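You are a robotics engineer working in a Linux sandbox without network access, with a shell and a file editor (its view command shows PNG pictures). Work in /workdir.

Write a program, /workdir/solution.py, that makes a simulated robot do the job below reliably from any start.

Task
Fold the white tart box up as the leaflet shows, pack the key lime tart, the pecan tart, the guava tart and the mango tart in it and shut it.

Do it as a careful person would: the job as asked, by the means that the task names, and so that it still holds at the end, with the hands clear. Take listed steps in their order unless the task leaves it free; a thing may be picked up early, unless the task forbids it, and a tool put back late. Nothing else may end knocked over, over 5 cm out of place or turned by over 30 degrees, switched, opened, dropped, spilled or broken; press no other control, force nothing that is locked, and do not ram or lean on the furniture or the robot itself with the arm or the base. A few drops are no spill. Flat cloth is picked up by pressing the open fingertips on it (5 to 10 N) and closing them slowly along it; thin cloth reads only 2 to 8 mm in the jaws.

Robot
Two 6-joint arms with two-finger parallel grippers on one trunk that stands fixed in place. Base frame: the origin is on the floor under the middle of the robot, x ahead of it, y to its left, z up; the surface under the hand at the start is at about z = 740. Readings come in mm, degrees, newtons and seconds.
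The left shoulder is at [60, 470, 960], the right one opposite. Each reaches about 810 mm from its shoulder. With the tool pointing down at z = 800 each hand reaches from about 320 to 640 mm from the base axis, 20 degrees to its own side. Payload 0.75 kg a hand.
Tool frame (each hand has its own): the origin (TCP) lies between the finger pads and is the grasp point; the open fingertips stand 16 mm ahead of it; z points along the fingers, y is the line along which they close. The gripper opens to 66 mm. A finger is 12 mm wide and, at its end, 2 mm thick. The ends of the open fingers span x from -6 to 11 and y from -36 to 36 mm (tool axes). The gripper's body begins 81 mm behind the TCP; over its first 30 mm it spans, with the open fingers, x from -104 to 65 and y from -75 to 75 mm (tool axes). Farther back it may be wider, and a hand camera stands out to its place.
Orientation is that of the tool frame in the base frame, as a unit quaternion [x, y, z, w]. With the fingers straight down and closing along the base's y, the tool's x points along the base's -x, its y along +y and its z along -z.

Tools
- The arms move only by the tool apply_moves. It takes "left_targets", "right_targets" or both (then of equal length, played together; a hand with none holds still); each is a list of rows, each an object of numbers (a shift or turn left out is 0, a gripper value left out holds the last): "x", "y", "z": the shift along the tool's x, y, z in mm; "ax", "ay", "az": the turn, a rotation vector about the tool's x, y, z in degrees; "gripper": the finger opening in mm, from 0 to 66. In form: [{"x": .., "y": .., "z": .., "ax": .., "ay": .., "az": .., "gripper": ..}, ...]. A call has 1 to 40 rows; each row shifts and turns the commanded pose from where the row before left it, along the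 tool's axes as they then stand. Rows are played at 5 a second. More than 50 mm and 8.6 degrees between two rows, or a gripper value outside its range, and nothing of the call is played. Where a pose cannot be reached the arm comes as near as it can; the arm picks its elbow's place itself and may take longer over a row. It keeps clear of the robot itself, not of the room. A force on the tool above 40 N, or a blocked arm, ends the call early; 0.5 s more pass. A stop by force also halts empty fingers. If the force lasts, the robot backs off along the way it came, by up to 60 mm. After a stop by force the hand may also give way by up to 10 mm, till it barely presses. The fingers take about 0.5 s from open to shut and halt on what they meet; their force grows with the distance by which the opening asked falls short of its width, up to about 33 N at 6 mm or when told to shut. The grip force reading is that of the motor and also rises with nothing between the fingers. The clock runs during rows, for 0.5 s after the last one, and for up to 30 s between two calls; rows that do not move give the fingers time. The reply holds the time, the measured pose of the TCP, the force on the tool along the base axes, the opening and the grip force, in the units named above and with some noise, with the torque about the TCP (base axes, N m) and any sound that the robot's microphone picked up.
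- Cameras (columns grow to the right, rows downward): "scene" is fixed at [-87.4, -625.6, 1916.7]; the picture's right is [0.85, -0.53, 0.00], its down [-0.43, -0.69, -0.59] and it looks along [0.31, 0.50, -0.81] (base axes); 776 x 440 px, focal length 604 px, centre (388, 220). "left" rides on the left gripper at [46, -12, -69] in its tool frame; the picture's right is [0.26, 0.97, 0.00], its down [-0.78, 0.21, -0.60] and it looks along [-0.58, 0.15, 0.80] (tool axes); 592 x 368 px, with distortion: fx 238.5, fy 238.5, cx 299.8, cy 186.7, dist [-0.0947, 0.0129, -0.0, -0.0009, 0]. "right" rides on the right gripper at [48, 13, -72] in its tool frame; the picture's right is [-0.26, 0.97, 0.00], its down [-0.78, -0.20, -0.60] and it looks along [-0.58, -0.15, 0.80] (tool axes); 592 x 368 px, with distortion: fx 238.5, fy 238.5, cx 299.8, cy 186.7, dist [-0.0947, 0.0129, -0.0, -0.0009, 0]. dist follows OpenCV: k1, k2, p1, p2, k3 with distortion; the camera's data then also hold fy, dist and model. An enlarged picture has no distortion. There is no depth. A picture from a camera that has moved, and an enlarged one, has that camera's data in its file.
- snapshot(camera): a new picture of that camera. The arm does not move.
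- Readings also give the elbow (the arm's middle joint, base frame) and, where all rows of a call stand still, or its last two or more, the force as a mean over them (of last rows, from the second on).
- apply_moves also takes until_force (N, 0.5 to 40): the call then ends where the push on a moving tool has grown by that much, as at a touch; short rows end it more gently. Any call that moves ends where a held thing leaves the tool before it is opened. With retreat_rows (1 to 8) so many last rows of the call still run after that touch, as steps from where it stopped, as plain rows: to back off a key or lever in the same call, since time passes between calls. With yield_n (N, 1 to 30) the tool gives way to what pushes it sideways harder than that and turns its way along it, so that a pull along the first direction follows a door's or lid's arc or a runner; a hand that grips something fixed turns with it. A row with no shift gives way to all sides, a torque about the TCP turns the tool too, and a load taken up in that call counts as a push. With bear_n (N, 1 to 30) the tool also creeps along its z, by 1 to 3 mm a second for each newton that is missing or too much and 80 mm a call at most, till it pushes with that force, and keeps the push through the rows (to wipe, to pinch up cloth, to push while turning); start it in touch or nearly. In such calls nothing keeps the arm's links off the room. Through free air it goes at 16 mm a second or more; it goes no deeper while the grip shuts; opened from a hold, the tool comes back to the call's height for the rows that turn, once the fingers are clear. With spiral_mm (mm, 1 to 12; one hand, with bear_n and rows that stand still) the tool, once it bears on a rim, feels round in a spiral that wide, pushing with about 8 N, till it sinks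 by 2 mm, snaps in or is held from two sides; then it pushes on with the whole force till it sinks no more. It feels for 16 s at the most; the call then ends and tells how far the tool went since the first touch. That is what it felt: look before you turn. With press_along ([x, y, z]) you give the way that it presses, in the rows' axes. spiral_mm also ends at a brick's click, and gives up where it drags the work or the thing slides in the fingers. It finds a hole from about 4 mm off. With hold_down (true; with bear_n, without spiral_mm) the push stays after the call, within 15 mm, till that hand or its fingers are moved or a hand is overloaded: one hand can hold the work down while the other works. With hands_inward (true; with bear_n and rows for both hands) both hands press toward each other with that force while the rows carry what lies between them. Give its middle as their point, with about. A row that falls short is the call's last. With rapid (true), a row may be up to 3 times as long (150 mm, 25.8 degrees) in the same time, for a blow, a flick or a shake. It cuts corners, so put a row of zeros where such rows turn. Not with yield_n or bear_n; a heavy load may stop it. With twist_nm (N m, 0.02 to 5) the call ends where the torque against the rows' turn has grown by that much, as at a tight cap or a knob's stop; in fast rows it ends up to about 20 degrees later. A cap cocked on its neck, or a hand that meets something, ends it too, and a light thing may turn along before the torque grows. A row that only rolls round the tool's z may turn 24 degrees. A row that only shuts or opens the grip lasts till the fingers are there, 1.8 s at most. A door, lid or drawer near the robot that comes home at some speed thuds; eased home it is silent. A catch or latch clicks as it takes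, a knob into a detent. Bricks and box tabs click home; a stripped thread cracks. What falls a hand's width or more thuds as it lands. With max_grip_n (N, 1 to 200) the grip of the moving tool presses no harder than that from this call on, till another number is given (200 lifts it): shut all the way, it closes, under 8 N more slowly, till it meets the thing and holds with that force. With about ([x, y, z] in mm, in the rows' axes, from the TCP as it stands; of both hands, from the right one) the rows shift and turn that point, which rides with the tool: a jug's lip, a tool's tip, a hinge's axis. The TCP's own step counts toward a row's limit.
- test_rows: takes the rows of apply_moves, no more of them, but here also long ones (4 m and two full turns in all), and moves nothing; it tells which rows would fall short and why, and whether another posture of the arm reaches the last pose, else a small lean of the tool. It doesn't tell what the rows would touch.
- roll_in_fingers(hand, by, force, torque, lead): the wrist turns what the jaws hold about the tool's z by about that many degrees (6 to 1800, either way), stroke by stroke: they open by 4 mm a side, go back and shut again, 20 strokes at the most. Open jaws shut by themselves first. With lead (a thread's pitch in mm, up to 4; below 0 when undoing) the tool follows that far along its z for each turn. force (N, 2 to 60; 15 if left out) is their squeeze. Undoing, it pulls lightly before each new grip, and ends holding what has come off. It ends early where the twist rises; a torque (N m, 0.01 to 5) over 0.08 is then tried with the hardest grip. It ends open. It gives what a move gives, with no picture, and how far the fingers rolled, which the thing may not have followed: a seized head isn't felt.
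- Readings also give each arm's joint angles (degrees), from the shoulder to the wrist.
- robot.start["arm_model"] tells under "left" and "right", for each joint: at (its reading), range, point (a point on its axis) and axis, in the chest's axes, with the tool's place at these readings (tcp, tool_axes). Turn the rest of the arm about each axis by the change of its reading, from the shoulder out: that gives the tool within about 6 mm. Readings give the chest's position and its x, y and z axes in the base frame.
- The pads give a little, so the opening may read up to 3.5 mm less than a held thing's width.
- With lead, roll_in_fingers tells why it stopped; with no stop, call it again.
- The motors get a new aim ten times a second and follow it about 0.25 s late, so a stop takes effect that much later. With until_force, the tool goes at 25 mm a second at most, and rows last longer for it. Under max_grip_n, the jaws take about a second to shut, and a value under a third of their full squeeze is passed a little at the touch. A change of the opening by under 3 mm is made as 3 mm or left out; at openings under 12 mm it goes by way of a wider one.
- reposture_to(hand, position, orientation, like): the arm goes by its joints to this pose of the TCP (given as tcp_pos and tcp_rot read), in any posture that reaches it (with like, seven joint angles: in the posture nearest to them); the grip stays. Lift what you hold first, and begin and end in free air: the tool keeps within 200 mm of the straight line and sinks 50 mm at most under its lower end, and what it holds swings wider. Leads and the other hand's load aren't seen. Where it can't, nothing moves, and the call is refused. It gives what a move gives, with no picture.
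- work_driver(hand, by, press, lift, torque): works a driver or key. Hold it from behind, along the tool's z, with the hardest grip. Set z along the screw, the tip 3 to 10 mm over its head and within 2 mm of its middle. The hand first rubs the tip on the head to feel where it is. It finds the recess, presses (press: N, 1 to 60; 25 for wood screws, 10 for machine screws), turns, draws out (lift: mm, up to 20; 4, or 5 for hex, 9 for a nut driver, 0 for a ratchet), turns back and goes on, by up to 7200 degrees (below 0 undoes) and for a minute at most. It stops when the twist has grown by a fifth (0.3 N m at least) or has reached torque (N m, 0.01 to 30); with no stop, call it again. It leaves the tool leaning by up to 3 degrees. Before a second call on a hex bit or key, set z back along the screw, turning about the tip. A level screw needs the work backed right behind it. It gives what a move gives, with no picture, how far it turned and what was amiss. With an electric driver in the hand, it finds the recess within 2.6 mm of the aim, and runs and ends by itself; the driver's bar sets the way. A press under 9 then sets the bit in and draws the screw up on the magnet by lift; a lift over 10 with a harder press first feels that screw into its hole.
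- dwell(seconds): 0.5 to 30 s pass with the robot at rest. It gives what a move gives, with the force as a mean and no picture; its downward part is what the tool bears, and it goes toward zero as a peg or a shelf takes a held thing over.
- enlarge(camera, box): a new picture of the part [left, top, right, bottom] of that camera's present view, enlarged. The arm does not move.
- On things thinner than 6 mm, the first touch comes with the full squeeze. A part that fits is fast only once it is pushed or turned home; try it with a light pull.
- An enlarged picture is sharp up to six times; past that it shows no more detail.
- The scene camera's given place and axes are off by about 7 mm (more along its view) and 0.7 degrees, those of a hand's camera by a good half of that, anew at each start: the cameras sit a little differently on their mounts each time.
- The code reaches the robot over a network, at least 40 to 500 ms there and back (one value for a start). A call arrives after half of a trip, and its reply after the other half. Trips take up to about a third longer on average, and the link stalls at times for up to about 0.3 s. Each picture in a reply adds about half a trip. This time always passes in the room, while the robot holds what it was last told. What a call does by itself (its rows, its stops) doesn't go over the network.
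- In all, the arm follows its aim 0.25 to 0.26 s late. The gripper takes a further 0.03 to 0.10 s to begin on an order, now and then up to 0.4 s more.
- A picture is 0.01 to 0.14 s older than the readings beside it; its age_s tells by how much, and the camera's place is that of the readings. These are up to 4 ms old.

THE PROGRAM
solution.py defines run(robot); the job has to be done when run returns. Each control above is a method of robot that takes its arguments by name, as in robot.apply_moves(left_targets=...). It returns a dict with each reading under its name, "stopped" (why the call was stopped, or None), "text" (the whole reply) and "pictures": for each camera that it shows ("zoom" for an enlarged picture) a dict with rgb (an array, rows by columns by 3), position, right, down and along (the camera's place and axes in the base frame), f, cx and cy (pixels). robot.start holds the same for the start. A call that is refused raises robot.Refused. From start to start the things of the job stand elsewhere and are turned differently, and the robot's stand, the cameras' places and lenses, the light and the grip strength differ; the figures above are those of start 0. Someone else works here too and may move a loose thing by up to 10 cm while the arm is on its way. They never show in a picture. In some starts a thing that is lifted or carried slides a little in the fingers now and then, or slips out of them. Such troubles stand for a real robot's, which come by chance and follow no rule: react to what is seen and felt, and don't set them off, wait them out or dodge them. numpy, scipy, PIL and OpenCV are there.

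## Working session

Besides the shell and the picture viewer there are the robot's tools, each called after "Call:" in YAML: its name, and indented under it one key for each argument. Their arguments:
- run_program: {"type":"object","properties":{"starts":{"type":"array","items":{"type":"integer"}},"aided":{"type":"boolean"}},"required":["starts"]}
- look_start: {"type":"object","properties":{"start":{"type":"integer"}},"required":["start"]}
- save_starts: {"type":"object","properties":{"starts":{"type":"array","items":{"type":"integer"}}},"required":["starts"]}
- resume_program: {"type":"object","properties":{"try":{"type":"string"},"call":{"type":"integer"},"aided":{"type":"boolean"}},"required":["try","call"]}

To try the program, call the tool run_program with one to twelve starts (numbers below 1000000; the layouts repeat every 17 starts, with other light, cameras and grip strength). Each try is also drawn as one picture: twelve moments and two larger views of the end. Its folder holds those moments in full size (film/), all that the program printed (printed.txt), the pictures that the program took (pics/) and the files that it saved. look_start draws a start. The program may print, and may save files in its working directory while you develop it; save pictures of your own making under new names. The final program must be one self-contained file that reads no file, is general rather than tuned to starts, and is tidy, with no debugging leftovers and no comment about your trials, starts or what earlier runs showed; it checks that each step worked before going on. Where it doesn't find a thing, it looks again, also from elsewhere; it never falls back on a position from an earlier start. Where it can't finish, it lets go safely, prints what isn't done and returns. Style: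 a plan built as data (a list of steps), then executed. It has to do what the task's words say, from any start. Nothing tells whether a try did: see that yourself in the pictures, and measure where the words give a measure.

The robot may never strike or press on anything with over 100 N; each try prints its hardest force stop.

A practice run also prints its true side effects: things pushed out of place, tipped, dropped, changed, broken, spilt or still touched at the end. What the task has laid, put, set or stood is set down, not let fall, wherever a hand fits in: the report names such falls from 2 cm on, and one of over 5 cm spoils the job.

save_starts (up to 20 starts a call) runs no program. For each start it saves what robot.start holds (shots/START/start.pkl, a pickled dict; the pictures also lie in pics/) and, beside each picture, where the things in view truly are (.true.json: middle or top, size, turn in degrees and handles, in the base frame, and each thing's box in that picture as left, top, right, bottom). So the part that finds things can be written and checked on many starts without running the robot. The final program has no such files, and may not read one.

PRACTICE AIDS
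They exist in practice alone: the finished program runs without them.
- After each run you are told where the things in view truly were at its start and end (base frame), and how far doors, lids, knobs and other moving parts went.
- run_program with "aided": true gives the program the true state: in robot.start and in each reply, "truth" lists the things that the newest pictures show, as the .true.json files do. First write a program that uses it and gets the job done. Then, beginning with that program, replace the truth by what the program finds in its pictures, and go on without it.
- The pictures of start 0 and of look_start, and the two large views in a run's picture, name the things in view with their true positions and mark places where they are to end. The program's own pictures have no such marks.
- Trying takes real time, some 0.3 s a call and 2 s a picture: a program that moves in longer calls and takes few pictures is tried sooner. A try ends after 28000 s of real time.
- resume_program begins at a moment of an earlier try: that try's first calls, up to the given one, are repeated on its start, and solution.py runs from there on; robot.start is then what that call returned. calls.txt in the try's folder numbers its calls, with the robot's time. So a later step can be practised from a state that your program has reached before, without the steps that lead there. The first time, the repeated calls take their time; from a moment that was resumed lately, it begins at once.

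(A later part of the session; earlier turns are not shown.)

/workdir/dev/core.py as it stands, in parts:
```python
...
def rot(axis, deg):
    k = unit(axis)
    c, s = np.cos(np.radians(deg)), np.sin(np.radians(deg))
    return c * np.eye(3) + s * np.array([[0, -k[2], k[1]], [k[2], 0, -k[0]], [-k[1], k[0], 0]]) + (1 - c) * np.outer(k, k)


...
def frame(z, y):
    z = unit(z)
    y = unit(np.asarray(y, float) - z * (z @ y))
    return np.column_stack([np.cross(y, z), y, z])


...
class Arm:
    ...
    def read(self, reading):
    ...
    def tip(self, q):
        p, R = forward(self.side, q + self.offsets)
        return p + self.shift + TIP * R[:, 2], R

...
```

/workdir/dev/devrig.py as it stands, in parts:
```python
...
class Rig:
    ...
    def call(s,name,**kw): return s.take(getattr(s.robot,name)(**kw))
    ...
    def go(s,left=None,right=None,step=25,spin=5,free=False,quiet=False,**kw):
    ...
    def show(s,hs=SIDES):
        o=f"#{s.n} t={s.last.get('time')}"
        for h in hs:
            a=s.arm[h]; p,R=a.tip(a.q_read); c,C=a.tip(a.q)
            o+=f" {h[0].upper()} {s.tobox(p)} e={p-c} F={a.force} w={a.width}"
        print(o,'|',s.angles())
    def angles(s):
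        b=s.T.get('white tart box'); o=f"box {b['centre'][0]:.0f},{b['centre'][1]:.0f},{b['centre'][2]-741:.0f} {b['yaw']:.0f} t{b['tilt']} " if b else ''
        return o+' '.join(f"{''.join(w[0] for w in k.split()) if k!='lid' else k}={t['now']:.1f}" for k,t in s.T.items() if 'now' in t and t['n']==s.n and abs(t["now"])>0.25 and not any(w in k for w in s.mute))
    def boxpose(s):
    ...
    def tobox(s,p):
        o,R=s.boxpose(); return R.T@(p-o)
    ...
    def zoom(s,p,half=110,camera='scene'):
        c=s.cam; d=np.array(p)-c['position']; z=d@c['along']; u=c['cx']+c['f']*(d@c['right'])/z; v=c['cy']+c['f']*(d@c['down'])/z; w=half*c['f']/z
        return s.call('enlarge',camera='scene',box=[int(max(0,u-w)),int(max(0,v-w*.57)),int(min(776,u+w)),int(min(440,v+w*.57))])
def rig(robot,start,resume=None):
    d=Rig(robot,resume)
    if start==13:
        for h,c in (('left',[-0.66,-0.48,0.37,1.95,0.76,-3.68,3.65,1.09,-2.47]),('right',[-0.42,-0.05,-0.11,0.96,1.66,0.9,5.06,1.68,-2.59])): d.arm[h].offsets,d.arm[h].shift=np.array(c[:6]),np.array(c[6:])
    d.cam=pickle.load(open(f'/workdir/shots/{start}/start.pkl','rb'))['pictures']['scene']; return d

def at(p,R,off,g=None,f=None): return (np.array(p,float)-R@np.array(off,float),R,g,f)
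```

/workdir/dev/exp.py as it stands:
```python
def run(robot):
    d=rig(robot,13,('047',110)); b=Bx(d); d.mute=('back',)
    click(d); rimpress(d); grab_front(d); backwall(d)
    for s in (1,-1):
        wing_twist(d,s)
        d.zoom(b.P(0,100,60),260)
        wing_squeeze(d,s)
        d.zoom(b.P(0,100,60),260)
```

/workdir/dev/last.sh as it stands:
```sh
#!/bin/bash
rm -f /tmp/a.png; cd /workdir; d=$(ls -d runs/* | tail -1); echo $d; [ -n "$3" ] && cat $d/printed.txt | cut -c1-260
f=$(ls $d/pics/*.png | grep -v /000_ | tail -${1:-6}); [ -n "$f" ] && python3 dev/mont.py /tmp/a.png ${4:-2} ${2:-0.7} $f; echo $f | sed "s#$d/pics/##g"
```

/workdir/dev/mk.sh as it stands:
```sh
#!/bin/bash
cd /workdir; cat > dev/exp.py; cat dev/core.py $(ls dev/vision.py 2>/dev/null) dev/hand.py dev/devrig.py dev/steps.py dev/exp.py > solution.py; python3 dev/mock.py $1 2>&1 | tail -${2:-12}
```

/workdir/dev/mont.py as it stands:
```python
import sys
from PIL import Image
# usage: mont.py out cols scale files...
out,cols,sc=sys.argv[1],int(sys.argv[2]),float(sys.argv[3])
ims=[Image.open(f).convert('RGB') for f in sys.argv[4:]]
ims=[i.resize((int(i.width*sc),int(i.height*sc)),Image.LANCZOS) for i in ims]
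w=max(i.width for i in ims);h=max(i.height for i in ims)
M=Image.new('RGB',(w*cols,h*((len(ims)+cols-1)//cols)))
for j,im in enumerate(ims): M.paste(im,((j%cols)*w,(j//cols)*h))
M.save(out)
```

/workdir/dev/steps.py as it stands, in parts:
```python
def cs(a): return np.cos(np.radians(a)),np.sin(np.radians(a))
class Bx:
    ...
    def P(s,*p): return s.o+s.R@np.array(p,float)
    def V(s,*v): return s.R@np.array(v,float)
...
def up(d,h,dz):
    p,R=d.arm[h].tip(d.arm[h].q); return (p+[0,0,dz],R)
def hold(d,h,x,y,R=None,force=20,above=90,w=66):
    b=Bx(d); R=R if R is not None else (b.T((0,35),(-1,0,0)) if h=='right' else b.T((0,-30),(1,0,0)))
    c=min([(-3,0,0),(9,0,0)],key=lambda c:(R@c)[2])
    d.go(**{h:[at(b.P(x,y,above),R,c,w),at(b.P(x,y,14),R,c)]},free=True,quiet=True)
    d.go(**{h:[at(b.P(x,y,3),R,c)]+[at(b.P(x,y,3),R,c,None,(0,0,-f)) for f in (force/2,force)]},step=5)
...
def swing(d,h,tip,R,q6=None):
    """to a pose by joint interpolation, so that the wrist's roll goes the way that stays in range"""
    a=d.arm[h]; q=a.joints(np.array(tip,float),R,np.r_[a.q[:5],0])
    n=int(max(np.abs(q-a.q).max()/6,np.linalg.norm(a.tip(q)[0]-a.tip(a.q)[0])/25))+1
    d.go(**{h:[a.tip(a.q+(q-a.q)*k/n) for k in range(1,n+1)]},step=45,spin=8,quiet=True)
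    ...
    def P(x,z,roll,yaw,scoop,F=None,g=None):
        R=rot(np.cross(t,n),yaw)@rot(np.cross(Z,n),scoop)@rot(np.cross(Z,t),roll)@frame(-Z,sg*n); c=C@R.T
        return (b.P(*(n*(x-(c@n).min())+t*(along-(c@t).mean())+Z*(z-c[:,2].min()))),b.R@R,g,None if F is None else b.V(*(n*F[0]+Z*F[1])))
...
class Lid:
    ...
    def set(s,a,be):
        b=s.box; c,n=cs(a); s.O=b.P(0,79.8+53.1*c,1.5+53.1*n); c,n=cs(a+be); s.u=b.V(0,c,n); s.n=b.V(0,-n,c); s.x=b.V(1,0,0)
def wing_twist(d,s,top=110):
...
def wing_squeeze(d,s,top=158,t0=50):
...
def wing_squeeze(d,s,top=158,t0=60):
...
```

Call:
resume_program:
  try: "047_start13"
  call: 110
  aided: true

```text
start 13: the program crashed; ended at 371 s after 24 calls; force stops 0; side effects: tart box front is still touched; tart box inner is still touched; tart box right dust is still touched; picture: runs/050_start13/film.png
truly, at the start (base frame, mm): white tart box middle [410.0, 72.0, 741.0], turned -7.0 degrees; key lime tart middle [544.0, -239.0, 754.0], turned 113.0 degrees; white tart box inside top [410.0, 74.0, 743.0], turned -7.0 degrees; pecan tart middle [511.0, -164.0, 754.0], turned 138.0 degrees; guava tart middle [469.0, -272.0, 754.0], turned 163.0 degrees; mango tart middle [436.0, -196.0, 754.0], turned -172.0 degrees; small baking tin middle [490.0, -218.0, 744.0], turned 113.0 degrees; white tart box left side middle [292.0, 87.0, 741.0], turned to 0.0 degrees (shut 90.0, open 0.0); white tart box left front ear middle [279.0, -20.0, 741.0], turned to -0.0 degrees (shut 90.0, open 0.0); white tart box left back ear middle [306.0, 194.0, 741.0], turned to 0.0 degrees (shut 90.0, open 0.0); white tart box inner wall middle [389.0, -94.0, 741.0], turned to -0.0 degrees (shut 90.0, open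 0.0); white tart box front wall middle [396.0, -35.0, 741.0], turned to -0.0 degrees (shut 90.0, open 0.0); white tart box wall top middle [392.0, -65.0, 741.0], turned to -0.0 degrees (shut 90.0, open 0.0); white tart box back wall middle [423.0, 180.0, 741.0], turned to -0.0 degrees (shut 90.0, open 0.0); white tart box left lid wing middle [330.0, 299.0, 741.0], turned to 0.0 degrees (shut 90.0, open 0.0); white tart box right front ear middle [513.0, -49.0, 741.0], turned to -0.0 degrees (shut 90.0, open 0.0)
truly, at the end (base frame, mm): white tart box middle [347.0, 43.0, 741.0], turned 1.0 degrees; key lime tart middle [544.0, -239.0, 754.0], turned 113.0 degrees; white tart box inside top [347.0, 45.0, 743.0], turned 1.0 degrees; pecan tart middle [511.0, -164.0, 754.0], turned 138.0 degrees; guava tart middle [469.0, -272.0, 754.0], turned 163.0 degrees; mango tart middle [436.0, -196.0, 754.0], turned -172.0 degrees; white tart box wall top middle [348.0, -34.0, 794.0], turned to 90.8 degrees (shut 90.0, open 0.0); white tart box inner wall middle [348.0, -31.0, 768.0], turned to 89.7 degrees (shut 90.0, open 0.0); white tart box front wall middle [348.0, -38.0, 768.0], turned to 90.4 degrees (shut 90.0, open 0.0); white tart box right lid wing middle [452.0, 196.0, 824.0], turned to -0.0 degrees (shut 90.0, open 0.0); white tart box right front ear middle [410.0, -34.0, 768.0], turned to 90.0 degrees (shut 90.0, open 0.0); white tart box right side middle [439.0, 45.0, 768.0], turned to 90.0 degrees (shut 90.0, open 0.0); white tart box lid flap middle [344.0, 217.0, 916.0], turned to -8.2 degrees (shut 90.0, open 0.0); white tart box left side middle [256.0, 42.0, 768.0], turned to 90.0 degrees (shut 90.0, open 0.0); white tart box lid middle [345.0, 194.0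, 821.0], turned to 73.8 degrees (shut 90.0, open 0.0); white tart box right back ear middle [408.0, 123.0, 768.0], turned to 88.8 degrees (shut 90.0, open 0.0)
truly, parts that move: white tart box left side turns from 90 (shut) to 0 (open) degrees: 0 at the start, 0 to 90 on the way, 90 at the end; white tart box left front ear turns from 90 (shut) to 0 (open) degrees: -0 at the start, -0 to -0 on the way, -0 at the end; white tart box left back ear turns from 90 (shut) to 0 (open) degrees: 0 at the start, 0 to 88.8 on the way, 88.8 at the end; white tart box inner wall turns from 90 (shut) to 0 (open) degrees: -0 at the start, -0 to 108.8 on the way, 89.7 at the end; white tart box front wall turns from 90 (shut) to 0 (open) degrees: -0 at the start, -0 to 90.4 on the way, 90.4 at the end; white tart box wall top turns from 90 (shut) to 0 (open) degrees: -0 at the start, -0 to 90.8 on the way, 90.8 at the end; white tart box back wall turns from 90 (shut) to 0 (open) degrees: -0 at the start, -0.3 to 6.7 on the way, 6.7 at the end; white tart box left lid wing turns from 90 (shut) to 0 (open) degrees: 0 at the start, 0 to 0.2 on the way, 0.2 at the end
3.5  83.8] e=[-0.3  1.  -1.2] F=[-0.3 -0.6 -3.8] w=65.9 | box 348,48,1 1 t0 ls=90.0 iw=88.4 fw=89.5 wt=90.8 rfe=89.6 rs=90.0
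#124 t=331.0 R [  4.2 -78.1  30.8] e=[ 0.9 -1.6 -1.2] F=[ 3.   1.2 15.3] w=8.5 | box 348,45,1 1 t0 ls=90.0 iw=89.8 fw=89.6 wt=90.7 rfe=89.6 rs=90.0
#126 t=335.9 R [  4.  -83.2  30.8] e=[ 0.5 -1.8 -2.2] F=[ 6.5  7.5 -1.1] w=8.5 | box 347,42,16 1 t11 iw=89.8 fw=89.5 wt=90.7 lid=-0.6
#127 t=337.6 L [  4.3 311.5   9. ] e=[-1.5 -2.  -2.7] F=[2.3 0.  2. ] w=0.1 | box 347,42,16 1 t11 iw=89.8 fw=89.5 wt=90.7 lid=-0.6
#128 t=340.7 L [  5.4 292.   95.7] e=[ 0.1  0.4 -2. ] F=[-1.8  1.8 -7.1] w=0.0 R [  3.4 -78.   30.5] e=[-0.7 -2.2 -1.5] F=[-4.9 -8.9 15. ] w=8.5 | box 346,44,1 1 t0 iw=89.8 fw=90.4 wt=90.8 lid=14.0 lf=2.6
#129 t=347.9 L [ 4.8 83.9 52.4] e=[0.3 2.  2.9] F=[-7.2 17.2 10.5] w=0.8 | box 346,44,0 1 t0 iw=89.8 fw=90.4 wt=90.8 bw=5.6 lid=131.8 lf=-15.1
#130 t=352.9 L [ 5.  83.1 51.9] e=[1.5 0.1 2.4] F=[-5.2 15.9  8.3] w=0.0 R [  3.7 -77.9  30.4] e=[-0.1 -2.6 -1.6] F=[-4.4 -9.  16.9] w=8.5 | box 347,43,0 1 t0 iw=89.8 fw=90.4 wt=90.8 bw=6.7 lid=132.2 lf=-21.5
#131 t=358.8 L [  2.2 315.5 134.2] e=[-1.6 -0.2 -0.6] F=[-6.2 -2.2  0.8] w=0.0 | box 347,43,0 1 t0 iw=89.8 fw=90.4 wt=90.8 lid=73.5 lf=-8.2
lid 4.852114626865451 73.5
#133 t=369.1 L [113.5 156.6 118.2] e=[0.9 0.5 0.5] F=[ 2.2 -0.4  3.4] w=59.9 | box 347,43,0 1 t0 iw=89.7 fw=90.4 wt=90.8 lid=73.5 lf=-8.2
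#134 t=370.8 L [112.6 156.7 115.8] e=[-0.1  0.7 -1.9] F=[ 3.5 -1.1  3.1] w=1.8 | box 347,43,0 1 t0 iw=89.7 fw=90.4 wt=90.8 lid=73.8 lf=-8.2
Traceback (most recent call last):
  File "solution.py", line 703, in run
    wing_twist(d,s)
    ~~~~~~~~~~^^^^^
  File "solution.py", line 676, in wing_twist
    d.go(left=[pose(t) for t in np.linspace(0,top,18)[1:]],spin=7)
    ~~~~^^^^^^^^^^^^^^^^^^^^^^^^^^^^^^^^^^^^^^^^^^^^^^^^^^^^^^^^^^
  File "solution.py", line 348, in go
    P={h:s.arm[h].rows(v+[v[-1]]*(n-len(v))) for h,v in P.items()}
         ~~~~~~~~~~~~~^^^^^^^^^^^^^^^^^^^^^^
  File "solution.py", line 154, in rows
    new = self.joints(tip, Q, q)
  File "solution.py", line 147, in joints
    raise Unreachable(f'{self.side} hand cannot reach {np.round(tip)} {q}')
<run_path>.Unreachable: left hand cannot reach [455. 191. 860.] [  31.8   26.6   89.     9.6   58.  -175.6]
```

```bash
cd /workdir; python3 - <<'E'
import re
s=open('dev/devrig.py').read()
s=s.replace("        return o+' '.join(","        if 'lid' in s.T and s.T['lid']['n']==s.n and s.T['lid']['centre'][2]>745: q=s.tobox(np.array(s.T['lid']['pivot'])); o+=f\"al={np.degrees(np.arctan2(q[2]-1.5,q[1]-79.8)):.0f} \"\n        return o+' '.join(")
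open('dev/devrig.py','w').write(s)
E
cat >> dev/steps.py <<'E'
def backwall(d,tilt=30):
    b=Bx(d); d.mute=('ear','side','front','inner','top'); p,R=d.arm['right'].tip(d.arm['right'].q); piv=b.P(0,-84.7,0)
    def T(a,f=3): Q=rot(b.V(1,0,0),a); return (piv+Q@(p-piv),Q@R,None,(0,0,-f))
    def arc(a,r,lean,t=0,f=0):
        c,n=cs(a); Q=rot(b.V(1,0,0),t); return at(piv+Q@(b.P(0,79.8+r*c+4*n,1.5+r*n-4*c)-piv),b.T((0,-lean),(0,1,0)),(3,0,0),0,b.V(0,-f*n,f*c))
    d.go(right=[T(tilt)],spin=3)
    swing(d,'left',*arc(-9,265,80,tilt)[:2])
    d.go(left=[arc(-9,265,80,tilt),arc(-7,182,80,tilt)],free=True)
    for k in range(3):
        ks=np.linspace(k,k+1,6)[1:]/3
        d.go(left=[arc(-5+40*v,182+6*v,80-5*v,tilt*(1-v)) for v in ks],right=[T(tilt*(1-v),3+7*v) for v in ks],step=40,spin=8)
    for a,r,l in ((50,189,70),(65,190,65),(80,191,60),(90,192,55),(100,192,50),(106,192,50)): d.go(left=[arc(a,r,l)],step=10)
    d.call('dwell',seconds=4); d.show()
    d.go(left=[arc(a,r,l) for a,r,l in ((80,191,60),(65,195,65),(50,200,70),(40,210,70),(36,275,70))],step=15)
E
dev/mk.sh <<'E'
def run(robot):
    d=rig(robot,13,('050',124)); b=Bx(d); d.mute=('back',)
    backwall(d)
    d.zoom(b.P(0,100,60),260)
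E
head -c 1500 runs/050_start13/printed.txt
```

```text
mock ok 28 s
TEXT ['heard: click, click']
#113 t=305.4 R [  2.5 -78.2   5.7] e=[-1.8 -3.3 -8.3] F=[ 4.4  7.8 10.9] w=9.1 | box 349,50,1 1 t0 ls=90.0 iw=98.2 fw=89.6 wt=82.2 rfe=89.6 rs=90.0
#118 t=317.0 R [ -1.1 -74.8  54.9] e=[-1.1  0.2 -2.1] F=[ 3.7  5.  14.1] w=65.9 | box 348,48,1 1 t0 ls=90.0 iw=94.6 fw=89.5 wt=84.6 rfe=89.6 rs=90.0
#119 t=318.6 R [ -1.  -74.6  54.5] e=[-1.2  0.1 -2.5] F=[-1.7 -2.  17.7] w=65.8 | box 348,48,1 1 t0 ls=90.0 iw=91.3 fw=89.5 wt=87.9 rfe=89.6 rs=90.0
#120 t=319.8 R [ -1.  -74.7  54.1] e=[-1.2  0.  -2.9] F=[ 1.6  3.9 24.5] w=65.8 | box 348,48,1 1 t0 ls=90.0 iw=88.9 fw=89.4 wt=90.3 rfe=89.6 rs=90.0
#121 t=322.5 R [ -0.1 -73.5  83.8] e=[-0.3  1.  -1.2] F=[-0.3 -0.6 -3.8] w=65.9 | box 348,48,1 1 t0 ls=90.0 iw=88.4 fw=89.5 wt=90.8 rfe=89.6 rs=90.0
#124 t=331.0 R [  4.2 -78.1  30.8] e=[ 0.9 -1.6 -1.2] F=[ 3.   1.2 15.3] w=8.5 | box 348,45,1 1 t0 ls=90.0 iw=89.8 fw=89.6 wt=90.7 rfe=89.6 rs=90.0
#126 t=335.9 R [  4.  -83.2  30.8] e=[ 0.5 -1.8 -2.2] F=[ 6.5  7.5 -1.1] w=8.5 | box 347,42,16 1 t11 iw=89.8 fw=89.5 wt=90.7 lid=-0.6
#127 t=337.6 L [  4.3 311.5   9. ] e=[-1.5 -2.  -2.7] F=[2.3 0.  2. ] w=0.1 | box 347,42,16 1 t11 iw=89.8 fw=89.5 wt=90.7 lid=-0.6
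#128 t=340.7 L [  5.4 292.   95.7] e=[ 0.1  0.4 -2. ] F=[-1.8  1.8 -7.1] w=0.0 R [  3.4 -78.   30.5] e=[-0.7 -2.2 -1.5] F=[-4.9 -8.9 15. ] w=8.5 | box 346,44,1 1 t0 iw=89.8 fw=90.4 wt=90.8 lid=14.0 lf=2.6
#129 t=347.9 L [ 4.8 83.9 52.4] e=[0.3 2.  2.9] F=[-7.2 17.2 10.5] w=0.8 | box 346,44,0 1 t0 iw=89.8 fw=90.4 
```

Call:
resume_program:
  try: "050_start13"
  call: 124
  aided: true

```text
start 13: the program ran to its end; ended at 367 s after 15 calls; force stops 0; side effects: tart box front is still touched; tart box inner is still touched; picture: runs/051_start13/film.png
truly, at the start (base frame, mm): white tart box middle [410.0, 72.0, 741.0], turned -7.0 degrees; key lime tart middle [544.0, -239.0, 754.0], turned 113.0 degrees; white tart box inside top [410.0, 74.0, 743.0], turned -7.0 degrees; pecan tart middle [511.0, -164.0, 754.0], turned 138.0 degrees; guava tart middle [469.0, -272.0, 754.0], turned 163.0 degrees; mango tart middle [436.0, -196.0, 754.0], turned -172.0 degrees; small baking tin middle [490.0, -218.0, 744.0], turned 113.0 degrees; white tart box left side middle [292.0, 87.0, 741.0], turned to 0.0 degrees (shut 90.0, open 0.0); white tart box left front ear middle [279.0, -20.0, 741.0], turned to -0.0 degrees (shut 90.0, open 0.0); white tart box left back ear middle [306.0, 194.0, 741.0], turned to 0.0 degrees (shut 90.0, open 0.0); white tart box inner wall middle [389.0, -94.0, 741.0], turned to -0.0 degrees (shut 90.0, open 0.0); white tart box front wall middle [396.0, -35.0, 741.0], turned to -0.0 degrees (shut 90.0, open 0.0); white tart box wall top middle [392.0, -65.0, 741.0], turned to -0.0 degrees (shut 90.0, open 0.0); white tart box back wall middle [423.0, 180.0, 741.0], turned to -0.0 degrees (shut 90.0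, open 0.0); white tart box left lid wing middle [330.0, 299.0, 741.0], turned to 0.0 degrees (shut 90.0, open 0.0); white tart box right front ear middle [513.0, -49.0, 741.0], turned to -0.0 degrees (shut 90.0, open 0.0)
truly, at the end (base frame, mm): white tart box middle [345.0, 45.0, 741.0], turned 1.0 degrees; key lime tart middle [544.0, -239.0, 754.0], turned 113.0 degrees; white tart box inside top [345.0, 46.0, 743.0], turned 1.0 degrees; pecan tart middle [511.0, -164.0, 754.0], turned 138.0 degrees; guava tart middle [469.0, -272.0, 754.0], turned 163.0 degrees; mango tart middle [436.0, -196.0, 754.0], turned -172.0 degrees; white tart box wall top middle [347.0, -33.0, 794.0], turned to 90.7 degrees (shut 90.0, open 0.0); white tart box inner wall middle [347.0, -30.0, 768.0], turned to 89.8 degrees (shut 90.0, open 0.0); white tart box front wall middle [347.0, -37.0, 768.0], turned to 90.4 degrees (shut 90.0, open 0.0); white tart box right front ear middle [409.0, -32.0, 768.0], turned to 90.0 degrees (shut 90.0, open 0.0); white tart box lid flap middle [339.0, 279.0, 910.0], turned to 1.3 degrees (shut 90.0, open 0.0); white tart box right side middle [437.0, 47.0, 768.0], turned to 90.0 degrees (shut 90.0, open 0.0); white tart box left side middle [254.0, 42.0, 768.0], turned to 90.0 degrees (shut 90.0, open 0.0); white tart box lid middle [341.0, 216.0, 835.0], turned to 7.8 degrees (shut 90.0, open 0.0); white tart box right back ear middle [405.0, 125.0, 768.0], turned to 89.0 degrees (shut 90.0, open 0.0); white tart box left back ear middle [281.0, 122.0, 768.0], turned to 89.0 degrees (shut 90.0, open 0.0)
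truly, parts that move: white tart box left side turns from 90 (shut) to 0 (open) degrees: 0 at the start, 0 to 90 on the way, 90 at the end; white tart box left front ear turns from 90 (shut) to 0 (open) degrees: -0 at the start, -0 to -0 on the way, -0 at the end; white tart box left back ear turns from 90 (shut) to 0 (open) degrees: 0 at the start, 0 to 89 on the way, 89 at the end; white tart box inner wall turns from 90 (shut) to 0 (open) degrees: -0 at the start, -0 to 108.8 on the way, 89.8 at the end; white tart box front wall turns from 90 (shut) to 0 (open) degrees: -0 at the start, -0 to 90.4 on the way, 90.4 at the end; white tart box wall top turns from 90 (shut) to 0 (open) degrees: -0 at the start, -0 to 90.8 on the way, 90.7 at the end; white tart box back wall turns from 90 (shut) to 0 (open) degrees: -0 at the start, -7.5 to -0 on the way, -7.5 at the end; white tart box left lid wing turns from 90 (shut) to 0 (open) degrees: 0 at the start, 0 to 0.2 on the way, 0.2 at the end
#125 t=334.1 R [  3.8 -83.2  28.6] e=[-1.1 -1.4 -3.2] F=[ 5.6  6.  -3.1] w=8.5 | box 344,33,39 2 t28 al=67 bw=-7.5 lid=-3.2
#127 t=339.3 L [  8.1 235.1 148.4] e=[-0.9 -1.2 -2.6] F=[2.5 1.1 3.2] w=0.1 | box 345,31,38 2 t28 al=70 lid=-0.3
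#128 t=341.4 L [  7.9 236.5 141.7] e=[-0.7 -0.9  0.2] F=[-4.6 -1.2  3.2] w=0.1 R [  4.  -85.4  29.5] e=[-1.4 -1.7 -3.3] F=[-5.4 -7.5  6.5] w=8.5 | box 345,39,28 1 t20 al=62 lid=5.5
#129 t=343.3 L [  6.6 238.2 124.5] e=[-0.8 -1.2  0.3] F=[-4.2  0.1  4.1] w=0.1 R [  4.6 -82.6  30.5] e=[-1.  -2.4 -2.4] F=[-4.2 -8.7 11.4] w=8.5 | box 345,42,16 1 t11 al=48 lid=10.7 lf=0.9
#130 t=345.2 L [  5.6 235.4 106. ] e=[-1.1 -1.3 -0. ] F=[-4.7  2.2  2.7] w=0.1 R [  4.2 -78.1  30.6] e=[-1.1 -2.2 -1.4] F=[-6.8 -9.7 15.8] w=8.5 | box 345,44,2 1 t1 al=28 lid=12.5 lf=1.3
#131 t=347.1 L [  4.2 204.8 142.9] e=[-1.7  0.1 -0.8] F=[ 1.5  2.4 -6.6] w=0.1 | box 345,44,2 1 t1 al=42 lid=12.4 lf=1.3
#132 t=349.0 L [  4.8 164.8 170.3] e=[-0.9  0.7 -1.7] F=[-0.2  2.5 -4.8] w=0.1 | box 345,44,1 1 t1 al=56 lid=12.3 lf=1.3
#133 t=350.9 L [  5.6 117.6 187.3] e=[-0.6  0.8 -1.6] F=[-0.4  1.8 -5.1] w=0.1 | box 345,44,1 1 t0 al=72 lid=11.7 lf=1.3
#134 t=352.8 L [  6.4  85.  191.9] e=[ 0.5  1.2 -1.6] F=[-6.1  4.6  0.1] w=0.1 | box 345,44,1 1 t0 al=81 lid=11.1 lf=1.3
#135 t=354.5 L [  5.8  50.6 189.7] e=[ 0.2  0.3 -1.6] F=[-4.4  6.4  0.5] w=0.1 | box 345,44,1 1 t0 al=90 lid=12.7 lf=1.3
#136 t=356.0 L [  5.  31. 186.] e=[-0.4  0.4 -1.1] F=[-5.3  6.8  2.2] w=0.1 | box 345,44,1 1 t0 al=90 lid=20.8 lf=1.3
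#137 t=360.9 L [  5.8  29.3 186.8] e=[ 0.4 -1.3 -0.4] F=[-4.3  5.5  1.2] w=0.1 R [  4.1 -77.6  30.4] e=[-0.7 -1.1 -1.6] F=[-2.7 -5.5 15.5] w=8.5 | box 345,45,1 1 t0 al=90 lid=21.2 lf=1.3
#138 t=366.3 L [  7.3 303.7 158.5] e=[-0.3 -0.9 -1.4] F=[-1.4 -0.7 -6.2] w=0.1 | box 345,45,0 1 t0 al=42 lid=7.8 lf=1.3
```

```bash
cd /workdir; dev/mk.sh <<'E'
def run(robot):
    d=rig(robot,13,('051',138)); b=Bx(d); d.mute=('ear','side','front','inner','top')
    for s in (1,-1):
        wing_twist(d,s)
        d.zoom(b.P(0,100,60),260)
        wing_squeeze(d,s)
        d.zoom(b.P(0,100,60),260)
E
```

```text
mock ok 63 s
```

Call:
resume_program:
  try: "051_start13"
  call: 138
  aided: true

```text
start 13: the program ran to its end; ended at 451 s after 26 calls; force stops 0; side effects: tart box front is still touched; tart box inner is still touched; picture: runs/052_start13/film.png
truly, at the start (base frame, mm): white tart box middle [410.0, 72.0, 741.0], turned -7.0 degrees; key lime tart middle [544.0, -239.0, 754.0], turned 113.0 degrees; white tart box inside top [410.0, 74.0, 743.0], turned -7.0 degrees; pecan tart middle [511.0, -164.0, 754.0], turned 138.0 degrees; guava tart middle [469.0, -272.0, 754.0], turned 163.0 degrees; mango tart middle [436.0, -196.0, 754.0], turned -172.0 degrees; small baking tin middle [490.0, -218.0, 744.0], turned 113.0 degrees; white tart box left side middle [292.0, 87.0, 741.0], turned to 0.0 degrees (shut 90.0, open 0.0); white tart box left front ear middle [279.0, -20.0, 741.0], turned to -0.0 degrees (shut 90.0, open 0.0); white tart box left back ear middle [306.0, 194.0, 741.0], turned to 0.0 degrees (shut 90.0, open 0.0); white tart box inner wall middle [389.0, -94.0, 741.0], turned to -0.0 degrees (shut 90.0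, open 0.0); white tart box front wall middle [396.0, -35.0, 741.0], turned to -0.0 degrees (shut 90.0, open 0.0); white tart box wall top middle [392.0, -65.0, 741.0], turned to -0.0 degrees (shut 90.0, open 0.0); white tart box back wall middle [423.0, 180.0, 741.0], turned to -0.0 degrees (shut 90.0, open 0.0); white tart box left lid wing middle [330.0, 299.0, 741.0], turned to 0.0 degrees (shut 90.0, open 0.0); white tart box right front ear middle [513.0, -49.0, 741.0], turned to -0.0 degrees (shut 90.0, open 0.0)
truly, at the end (base frame, mm): white tart box middle [340.0, 47.0, 742.0], turned 4.0 degrees; key lime tart middle [544.0, -239.0, 754.0], turned 113.0 degrees; white tart box inside top [340.0, 48.0, 743.0], turned 4.0 degrees; pecan tart middle [511.0, -164.0, 754.0], turned 138.0 degrees; guava tart middle [469.0, -272.0, 754.0], turned 163.0 degrees; mango tart middle [436.0, -196.0, 754.0], turned -172.0 degrees; white tart box wall top middle [346.0, -31.0, 795.0], turned to 90.7 degrees (shut 90.0, open 0.0); white tart box inner wall middle [345.0, -28.0, 768.0], turned to 89.8 degrees (shut 90.0, open 0.0); white tart box front wall middle [346.0, -35.0, 768.0], turned to 89.9 degrees (shut 90.0, open 0.0); white tart box right front ear middle [408.0, -27.0, 768.0], turned to 89.6 degrees (shut 90.0, open 0.0); white tart box lid flap middle [322.0, 304.0, 885.0], turned to -8.2 degrees (shut 90.0, open 0.0); white tart box right side middle [431.0, 53.0, 768.0], turned to 90.0 degrees (shut 90.0, open 0.0); white tart box left side middle [249.0, 40.0, 768.0], turned to 90.0 degrees (shut 90.0, open 0.0); white tart box left lid wing middle [231.0, 213.0, 839.0], turned to 59.9 degrees (shut 90.0, open 0.0); white tart box right back ear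 middle [397.0, 130.0, 768.0], turned to 88.9 degrees (shut 90.0, open 0.0); white tart box left back ear middle [273.0, 121.0, 768.0], turned to 88.9 degrees (shut 90.0, open 0.0)
truly, parts that move: white tart box left side turns from 90 (shut) to 0 (open) degrees: 0 at the start, 0 to 90 on the way, 90 at the end; white tart box left front ear turns from 90 (shut) to 0 (open) degrees: -0 at the start, -0 to -0 on the way, -0 at the end; white tart box left back ear turns from 90 (shut) to 0 (open) degrees: 0 at the start, 0 to 89 on the way, 88.9 at the end; white tart box inner wall turns from 90 (shut) to 0 (open) degrees: -0 at the start, -0 to 90.3 on the way, 89.8 at the end; white tart box front wall turns from 90 (shut) to 0 (open) degrees: -0 at the start, -0 to 90.4 on the way, 89.9 at the end; white tart box wall top turns from 90 (shut) to 0 (open) degrees: -0 at the start, -0 to 90.7 on the way, 90.7 at the end; white tart box back wall turns from 90 (shut) to 0 (open) degrees: -0 at the start, -7.5 to -0 on the way, -7.5 at the end; white tart box left lid wing turns from 90 (shut) to 0 (open) degrees: 0 at the start, 0 to 108.1 on the way, 59.9 at the end
lid 41.550934705086384 7.8
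#140 t=376.6 L [115.3 194.  122.5] e=[ 1.5  0.2 -0.8] F=[0.7 0.  2.9] w=59.6 | box 345,45,0 1 t0 al=42 lid=7.8 lf=1.3
#141 t=378.4 L [114.9 193.6 121.9] e=[ 1.1 -0.3 -1.4] F=[-0.3  0.9  2. ] w=1.8 | box 345,45,0 1 t0 al=42 lid=7.8 lf=1.3
#142 t=386.2 L [ 78.8 173.6 139.3] e=[ 1.3 -0.  -0.5] F=[ 6.4 -2.4 -3.9] w=2.0 | box 345,45,1 1 t0 al=42 lid=6.5 rlw=106.9 lf=-15.4
#143 t=389.1 L [ 78.3 173.7 139.5] e=[ 0.7  0.1 -0.4] F=[ 6.9 -2.1 -3.9] w=1.8 | box 345,45,1 1 t0 al=43 lid=6.1 rlw=107.4 lf=-15.6
#144 t=393.3 L [100.3 237.8 211.2] e=[-0.4  0.7 -2.4] F=[-0.4 -0.8 -4.5] w=23.8 | box 345,46,0 2 t0 rlw=59.7 lf=-4.1
lid 43.32613624725236 6.1
#147 t=398.6 L [ 86.7 194.5 124.3] e=[0.  0.7 1.4] F=[1.4 0.9 2.5] w=65.9 | box 345,46,0 2 t0 al=43 lid=8.2 rlw=59.7 lf=-3.4
STOP stopped in row 13 (left hand): the held thing left the tool; the commanded pose is now the measured one []
#148 t=402.4 L [ 87.1 183.5 128.3] e=[0. 0. 0.] F=[-2.6  0.5  0. ] w=8.8 | box 338,47,1 6 t0 al=48 lid=2.4 rlw=141.2 lf=-2.7
#149 t=407.3 L [ 90.9 182.8 128.4] e=[0.7 0.5 0.1] F=[1.  0.7 0.3] w=16.7 | box 337,47,1 6 t0 al=45 lid=5.7 rlw=112.8 lf=-2.7
#150 t=411.2 L [101.8 244.6 204.9] e=[ 1.  -0.7  1.9] F=[-1.1 -0.9 -5. ] w=65.8 | box 338,47,0 5 t0 rlw=69.4 lf=-2.7
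lid 45.48085348062169 5.7
#153 t=416.5 L [-112.8  188.1  131.8] e=[ 2.4 -0.   3.5] F=[-0.9  2.3  3.2] w=59.8 | box 339,47,1 4 t0 al=39 lid=7.3 lf=-2.7
#154 t=418.2 L [-112.7  187.4  130.6] e=[ 2.4 -1.4  2.3] F=[0.1 4.5 4.9] w=2.0 | box 339,47,1 5 t0 al=46 lid=6.3 lf=-2.7
#155 t=422.6 L [-79.4 171.1 143.7] e=[-1.9  0.4 -0.4] F=[-6.8  5.1  1.9] w=1.8 | box 339,46,1 5 t0 al=45 llw=107.7 lid=6.1 lf=-20.5
#156 t=425.4 L [-79.1 170.9 143.8] e=[-1.2  0.1 -0.4] F=[-5.9  4.   1.5] w=1.8 | box 340,46,1 5 t0 al=46 llw=108.1 lid=5.7 lf=-20.6
#157 t=429.6 L [-101.5  232.3  217.9] e=[-0.8  0.4 -2. ] F=[ 0.2 -1.9 -4.7] w=23.8 | box 340,46,1 4 t0 llw=59.9 lf=-8.3
lid 46.27304611916321 5.7
#160 t=437.6 L [-85.1 180.7 132.5] e=[ 0.7 -1.8  1.2] F=[1.7 0.1 3.5] w=65.9 | box 340,47,1 4 t0 al=36 llw=59.9 lid=5.3 lf=-8.3
#161 t=441.3 L [-59.1 182.1 131.7] e=[-0.4  0.9 -0.7] F=[-1.2 -0.4  2.2] w=15.5 | box 340,47,1 4 t0 al=36 llw=59.9 lid=5.3 rlw=69.3 lf=-8.3
#162 t=446.2 L [-59.8 182.6 130.9] e=[-1.1  1.4 -1.5] F=[-1.  -0.5  2.4] w=15.5 | box 340,47,1 4 t0 al=36 llw=59.9 lid=5.3 rlw=69.3 lf=-8.3
#163 t=450.0 L [-82.1 238.6 211.4] e=[-1.8  0.5 -2.2] F=[-0.7 -1.1 -5.4] w=65.7 | box 340,47,1 4 t0 llw=59.9 lf=-8.3
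```

```bash
cd /workdir; dev/last.sh 4 0.7 "" 2
```

```text
runs/052_start13
194_zoom.png 201_zoom.png 209_zoom.png 215_zoom.png
```

View /tmp/a.png

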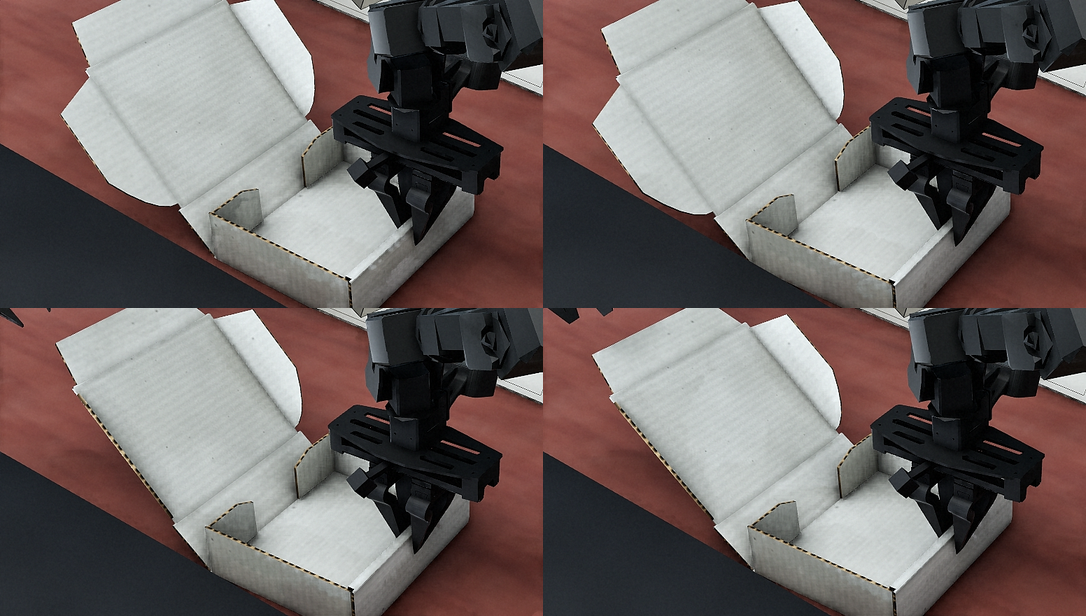

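```bash
cd /workdir; cat >> dev/steps.py <<'E'
def wing_squeeze(d,s,top=158,t0=55,lam=20,ahead=8):
    d.zoom(Bx(d).P(0,100,60),260); L=Lid(d); L.set(L.a+ahead,L.b); e=s*L.x
    def pose(t,y=246,back=0,r=33):
        half=(180-t)/2; c,n=cs(t+half); mid=e*c+L.n*n; c,n=cs(half)
        m=min(r*c,(33-1.5/c)*c/n); w=2*(m*n/c+1.5/c)
        R=frame(-L.u*cs(lam)[0]+mid*cs(lam)[1],np.cross(-L.u,s*mid))
        return at(L.O+86.8*e+(y-132.9)*L.u+(m-back)*mid,R,(-3 if s>0 else 9,0,0) if False else ((9 if s>0 else -3),0,0),min(w,66))
    swing(d,'left',*pose(t0,350,70)[:2]); d.go(left=[pose(t0,345,70),pose(t0,246,70)],free=True,quiet=True)
    d.go(left=[pose(t0)],step=10)
    for ts in ((65,75,85,95),(105,115,125,135),(145,top,top,top)): d.go(left=[pose(t) for t in ts],spin=7,step=6)
    d.call('dwell',seconds=4); d.show(['left'])
    d.go(left=[pose(t) for t in (140,120,100,80,70)]+[pose(70,246,50),pose(70,345,50)],spin=7)
E
dev/mk.sh <<'E'
def run(robot):
    d=rig(robot,13,('051',138)); b=Bx(d); d.mute=('ear','side','front','inner','top')
    d.go(right=[(None,None,30)]*3+[up(d,'right',55)],quiet=True)
    R=b.T((0,20),(-1,0,0)); swing(d,'right',b.P(0,0,90),R); hold(d,'right',0,25,R)
    for s in (1,-1):
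        d.zoom(b.P(0,100,60),260)
        wing_twist(d,s,100)
        wing_squeeze(d,s)
    d.zoom(b.P(0,100,60),260); d.show()
E
```

```text
mock ok 79 s
```

Call:
resume_program:
  try: "051_start13"
  call: 138
  aided: true

```text
start 13: the program ran to its end; ended at 469 s after 37 calls; force stops 0; side effects: none; picture: runs/053_start13/film.png
truly, at the start (base frame, mm): white tart box middle [410.0, 72.0, 741.0], turned -7.0 degrees; key lime tart middle [544.0, -239.0, 754.0], turned 113.0 degrees; white tart box inside top [410.0, 74.0, 743.0], turned -7.0 degrees; pecan tart middle [511.0, -164.0, 754.0], turned 138.0 degrees; guava tart middle [469.0, -272.0, 754.0], turned 163.0 degrees; mango tart middle [436.0, -196.0, 754.0], turned -172.0 degrees; small baking tin middle [490.0, -218.0, 744.0], turned 113.0 degrees; white tart box left side middle [292.0, 87.0, 741.0], turned to 0.0 degrees (shut 90.0, open 0.0); white tart box left front ear middle [279.0, -20.0, 741.0], turned to -0.0 degrees (shut 90.0, open 0.0); white tart box left back ear middle [306.0, 194.0, 741.0], turned to 0.0 degrees (shut 90.0, open 0.0); white tart box inner wall middle [389.0, -94.0, 741.0], turned to -0.0 degrees (shut 90.0, open 0.0); white tart box front wall middle [396.0, -35.0, 741.0], turned to -0.0 degrees (shut 90.0, open 0.0); white tart box wall top middle [392.0, -65.0, 741.0], turned to -0.0 degrees (shut 90.0, open 0.0); white tart box back wall middle [423.0, 180.0, 741.0], turned to -0.0 degrees (shut 90.0, open 0.0); white tart box left lid wing middle [330.0, 299.0, 741.0], turned to 0.0 degrees (shut 90.0, open 0.0); white tart box right front ear middle [513.0, -49.0, 741.0], turned to -0.0 degrees (shut 90.0, open 0.0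)
truly, at the end (base frame, mm): white tart box middle [373.0, 26.0, 741.0], turned -6.0 degrees; key lime tart middle [544.0, -239.0, 754.0], turned 113.0 degrees; white tart box inside top [373.0, 28.0, 743.0], turned -6.0 degrees; mango tart middle [436.0, -196.0, 754.0], turned -172.0 degrees; white tart box left back ear middle [319.0, 111.0, 768.0], turned to 88.8 degrees (shut 90.0, open 0.0); white tart box back wall middle [383.0, 127.0, 759.0], turned to 41.6 degrees (shut 90.0, open 0.0); white tart box left side middle [282.0, 35.0, 768.0], turned to 90.0 degrees (shut 90.0, open 0.0); white tart box right back ear middle [443.0, 98.0, 768.0], turned to 88.8 degrees (shut 90.0, open 0.0); white tart box front wall middle [365.0, -55.0, 768.0], turned to 89.5 degrees (shut 90.0, open 0.0); white tart box wall top middle [365.0, -52.0, 795.0], turned to 89.6 degrees (shut 90.0, open 0.0); white tart box right side middle [464.0, 17.0, 768.0], turned to 90.0 degrees (shut 90.0, open 0.0); white tart box lid middle [390.0, 196.0, 835.0], turned to 7.8 degrees (shut 90.0, open 0.0); white tart box left lid wing middle [290.0, 196.0, 848.0], turned to 53.9 degrees (shut 90.0, open 0.0); white tart box lid flap middle [396.0, 261.0, 909.0], turned to -1.1 degrees (shut 90.0, open 0.0); white tart box right lid wing middle [476.0, 175.0, 851.0], turned to 88.2 degrees (shut 90.0, open 0.0); small baking tin middle [490.0, -218.0, 744.0], turned 113.0 degrees
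truly, parts that move: white tart box left side turns from 90 (shut) to 0 (open) degrees: 0 at the start, 0 to 90 on the way, 90 at the end; white tart box left front ear turns from 90 (shut) to 0 (open) degrees: -0 at the start, -0 to -0 on the way, -0 at the end; white tart box left back ear turns from 90 (shut) to 0 (open) degrees: 0 at the start, 0 to 89 on the way, 88.8 at the end; white tart box inner wall turns from 90 (shut) to 0 (open) degrees: -0 at the start, -0 to 89.8 on the way, 89.7 at the end; white tart box front wall turns from 90 (shut) to 0 (open) degrees: -0 at the start, -0 to 90.4 on the way, 89.5 at the end; white tart box wall top turns from 90 (shut) to 0 (open) degrees: -0 at the start, -0 to 90.7 on the way, 89.6 at the end; white tart box back wall turns from 90 (shut) to 0 (open) degrees: -0 at the start, -0 to 49.7 on the way, 41.6 at the end; white tart box left lid wing turns from 90 (shut) to 0 (open) degrees: 0 at the start, -0.1 to 97.6 on the way, 53.9 at the end
6,0 2 t0 al=49 bw=49.7 lid=7.9 rlw=83.4 lf=-1.2
#155 t=414.3 L [ 74.3 172.1 136.8] e=[7.2 2.7 0.1] F=[-2.2  3.3  0.1] w=28.6 | box 346,46,0 2 t0 al=48 bw=47.8 lid=7.8 rlw=123.3 lf=-1.2
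STOP stopped in row 3 (left hand): the held thing left the tool; the commanded pose is now the measured one []
#156 t=416.1 L [ 71.1 176.2 133.7] e=[0. 0. 0.] F=[-1.4  0.3  0. ] w=14.6 | box 346,46,0 2 t0 al=46 bw=46.9 lid=8.6 rlw=152.7 lf=-1.2
#157 t=421.0 L [ 70.9 176.1 133.7] e=[ 0.1 -0.1  0. ] F=[-0.8  0.3  0.1] w=14.6 | box 346,46,1 2 t0 al=46 bw=46.9 lid=8.6 rlw=152.7 lf=-1.2
#158 t=425.0 L [119.  264.6 198.8] e=[1.9 2.1 3. ] F=[-1.5 -0.5 -5.3] w=59.4 | box 341,41,0 2 t0 al=42 bw=41.5 lid=7.8 rlw=88.3 lf=-1.2
lid 42.08008605719837 7.8
#161 t=430.2 L [-111.9  191.6  127.5] e=[ 1.9 -1.   3.1] F=[-1.4  2.6  1.4] w=59.4 | box 341,41,0 2 t0 al=39 bw=39.1 lid=7.2 lf=-1.2
#162 t=431.9 L [-110.8  193.6  126.1] e=[ 2.4 -2.4  1.7] F=[-0.1  1.6  2.5] w=1.8 | box 341,39,1 2 t0 al=44 bw=43.7 lid=6.4 lf=-1.2
#163 t=436.2 L [-83.7 176.8 141.7] e=[-2.5 -0.8  0.2] F=[-8.4  2.8  1.6] w=1.8 | box 343,38,1 3 t0 al=43 bw=43.3 llw=97.3 lid=6.6 lf=-14.4
#164 t=439.2 L [-83.  176.9 141.6] e=[-1.5 -0.8  0.1] F=[-7.   3.2  0.7] w=1.8 | box 343,38,1 3 t0 al=44 bw=43.4 llw=97.6 lid=6.3 lf=-14.4
#165 t=443.4 L [-99.6 239.7 214.6] e=[-0.  -1.5 -0.5] F=[ 0.  -1.7 -5.6] w=23.8 | box 345,38,0 3 t0 al=42 bw=41.9 llw=53.9 lid=5.3 lf=-1.5
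lid 42.03748469297707 5.3
#169 t=454.6 L [-86.  170.1 141. ] e=[-1.8  0.1  0.4] F=[ 0.4  1.6 -5.2] w=65.5 | box 346,36,0 2 t0 al=48 bw=48.4 llw=53.9 lid=7.3 lf=-1.1
#170 t=456.3 L [-99.7 168.  141.9] e=[-0.6  0.9 -0.8] F=[ 1.6  1.3 -5.1] w=48.4 | box 361,31,0 -2 t0 al=49 bw=48.9 llw=54.0 lid=7.7 lf=-1.1
#171 t=458.1 L [-105.6  170.5  138.8] e=[-0.9  1.5 -1.6] F=[ 0.6  1.3 -3.4] w=28.7 | box 368,29,1 -4 t0 al=48 bw=48.7 llw=54.0 lid=7.7 lf=-1.1
#172 t=459.7 L [-109.1  172.1  137.8] e=[-0.3  0.3  0.2] F=[ 0.8  1.6 -1.5] w=15.7 | box 371,27,0 -5 t0 al=47 bw=46.7 llw=54.0 lid=7.7 lf=-1.1
#173 t=464.6 L [-110.8  170.7  139.4] e=[ 0.8 -0.6  1.9] F=[ 1.9  0.5 -1.6] w=15.7 | box 373,27,0 -6 t0 al=46 bw=46.5 llw=54.0 lid=7.7 lf=-1.1
#174 t=468.5 L [-172.4  247.7  197.7] e=[-1.2 -0.8 -2.3] F=[ 0.9 -1.6 -5.2] w=59.6 | box 373,26,0 -6 t0 al=42 bw=41.6 llw=53.9 lid=7.8 lf=-1.1
#175 t=None L [-172.4  247.7  197.7] e=[-1.2 -0.8 -2.3] F=[ 0.9 -1.6 -5.2] w=59.6 R [-35.6  48.7   4.9] e=[-1.8 -0.  -1.2] F=[ 0.1  0.7 -0.2] w=65.9 | box 373,26,0 -6 t0 al=42 bw=41.6 llw=53.9 lid=7.8 lf=-1.1
```

```bash
cd /workdir; dev/last.sh 4 0.6 "" 2; head -c 900 runs/053*/printed.txt
```

```text
runs/053_start13
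199_zoom.png 209_zoom.png 217_zoom.png 227_zoom.png
#142 t=378.3 R [-2.8 32.1  4.1] e=[-1.8 -0.4 -2. ] F=[-6.8 -8.2 25.2] w=65.9 | box 346,46,0 2 t0 al=41 bw=41.3 lid=7.7 lf=1.3
lid 40.74701957894979 7.7
#145 t=389.0 L [114.5 196.5 122.6] e=[0.7 0.8 1. ] F=[ 1.3 -0.3  2.7] w=60.2 | box 346,46,0 2 t0 al=41 bw=41.3 lid=7.7 lf=1.3
#146 t=390.7 L [114.3 195.8 121.7] e=[0.5 0.1 0.1] F=[-1.5  2.3  2.8] w=1.8 | box 346,46,0 2 t0 al=41 bw=41.1 lid=7.6 lf=1.3
#147 t=395.1 L [ 83.  175.4 139.3] e=[ 0.9 -0.4  0.1] F=[5.2 0.3 0.4] w=2.0 | box 346,46,0 2 t0 al=41 bw=40.9 lid=7.8 rlw=97.4 lf=-8.5
#148 t=398.0 L [ 82.6 175.5 139.3] e=[ 0.5 -0.3  0.1] F=[ 6.8 -0.9 -1.8] w=1.8 | box 346,46,0 2 t0 al=41 bw=40.9 lid=7.7 rlw=98.2 lf=-9.0
#149 t=402.4 L [ 96.7 243.  209.3] e=[-1.6  0.5 -1.8] F=[-0.3 -1.2 -4.7] w=23.8 | box 346,46,0 2 t0 al=40 bw=40.3 lid=7.8 rlw=54.1 lf=-1.4
lid 40.04973507383407 7.8
#153 t=410.3 L [ 85.5 172.7 135.4] e=[ 1.8  0.6 -0. ] F=[ 9
```

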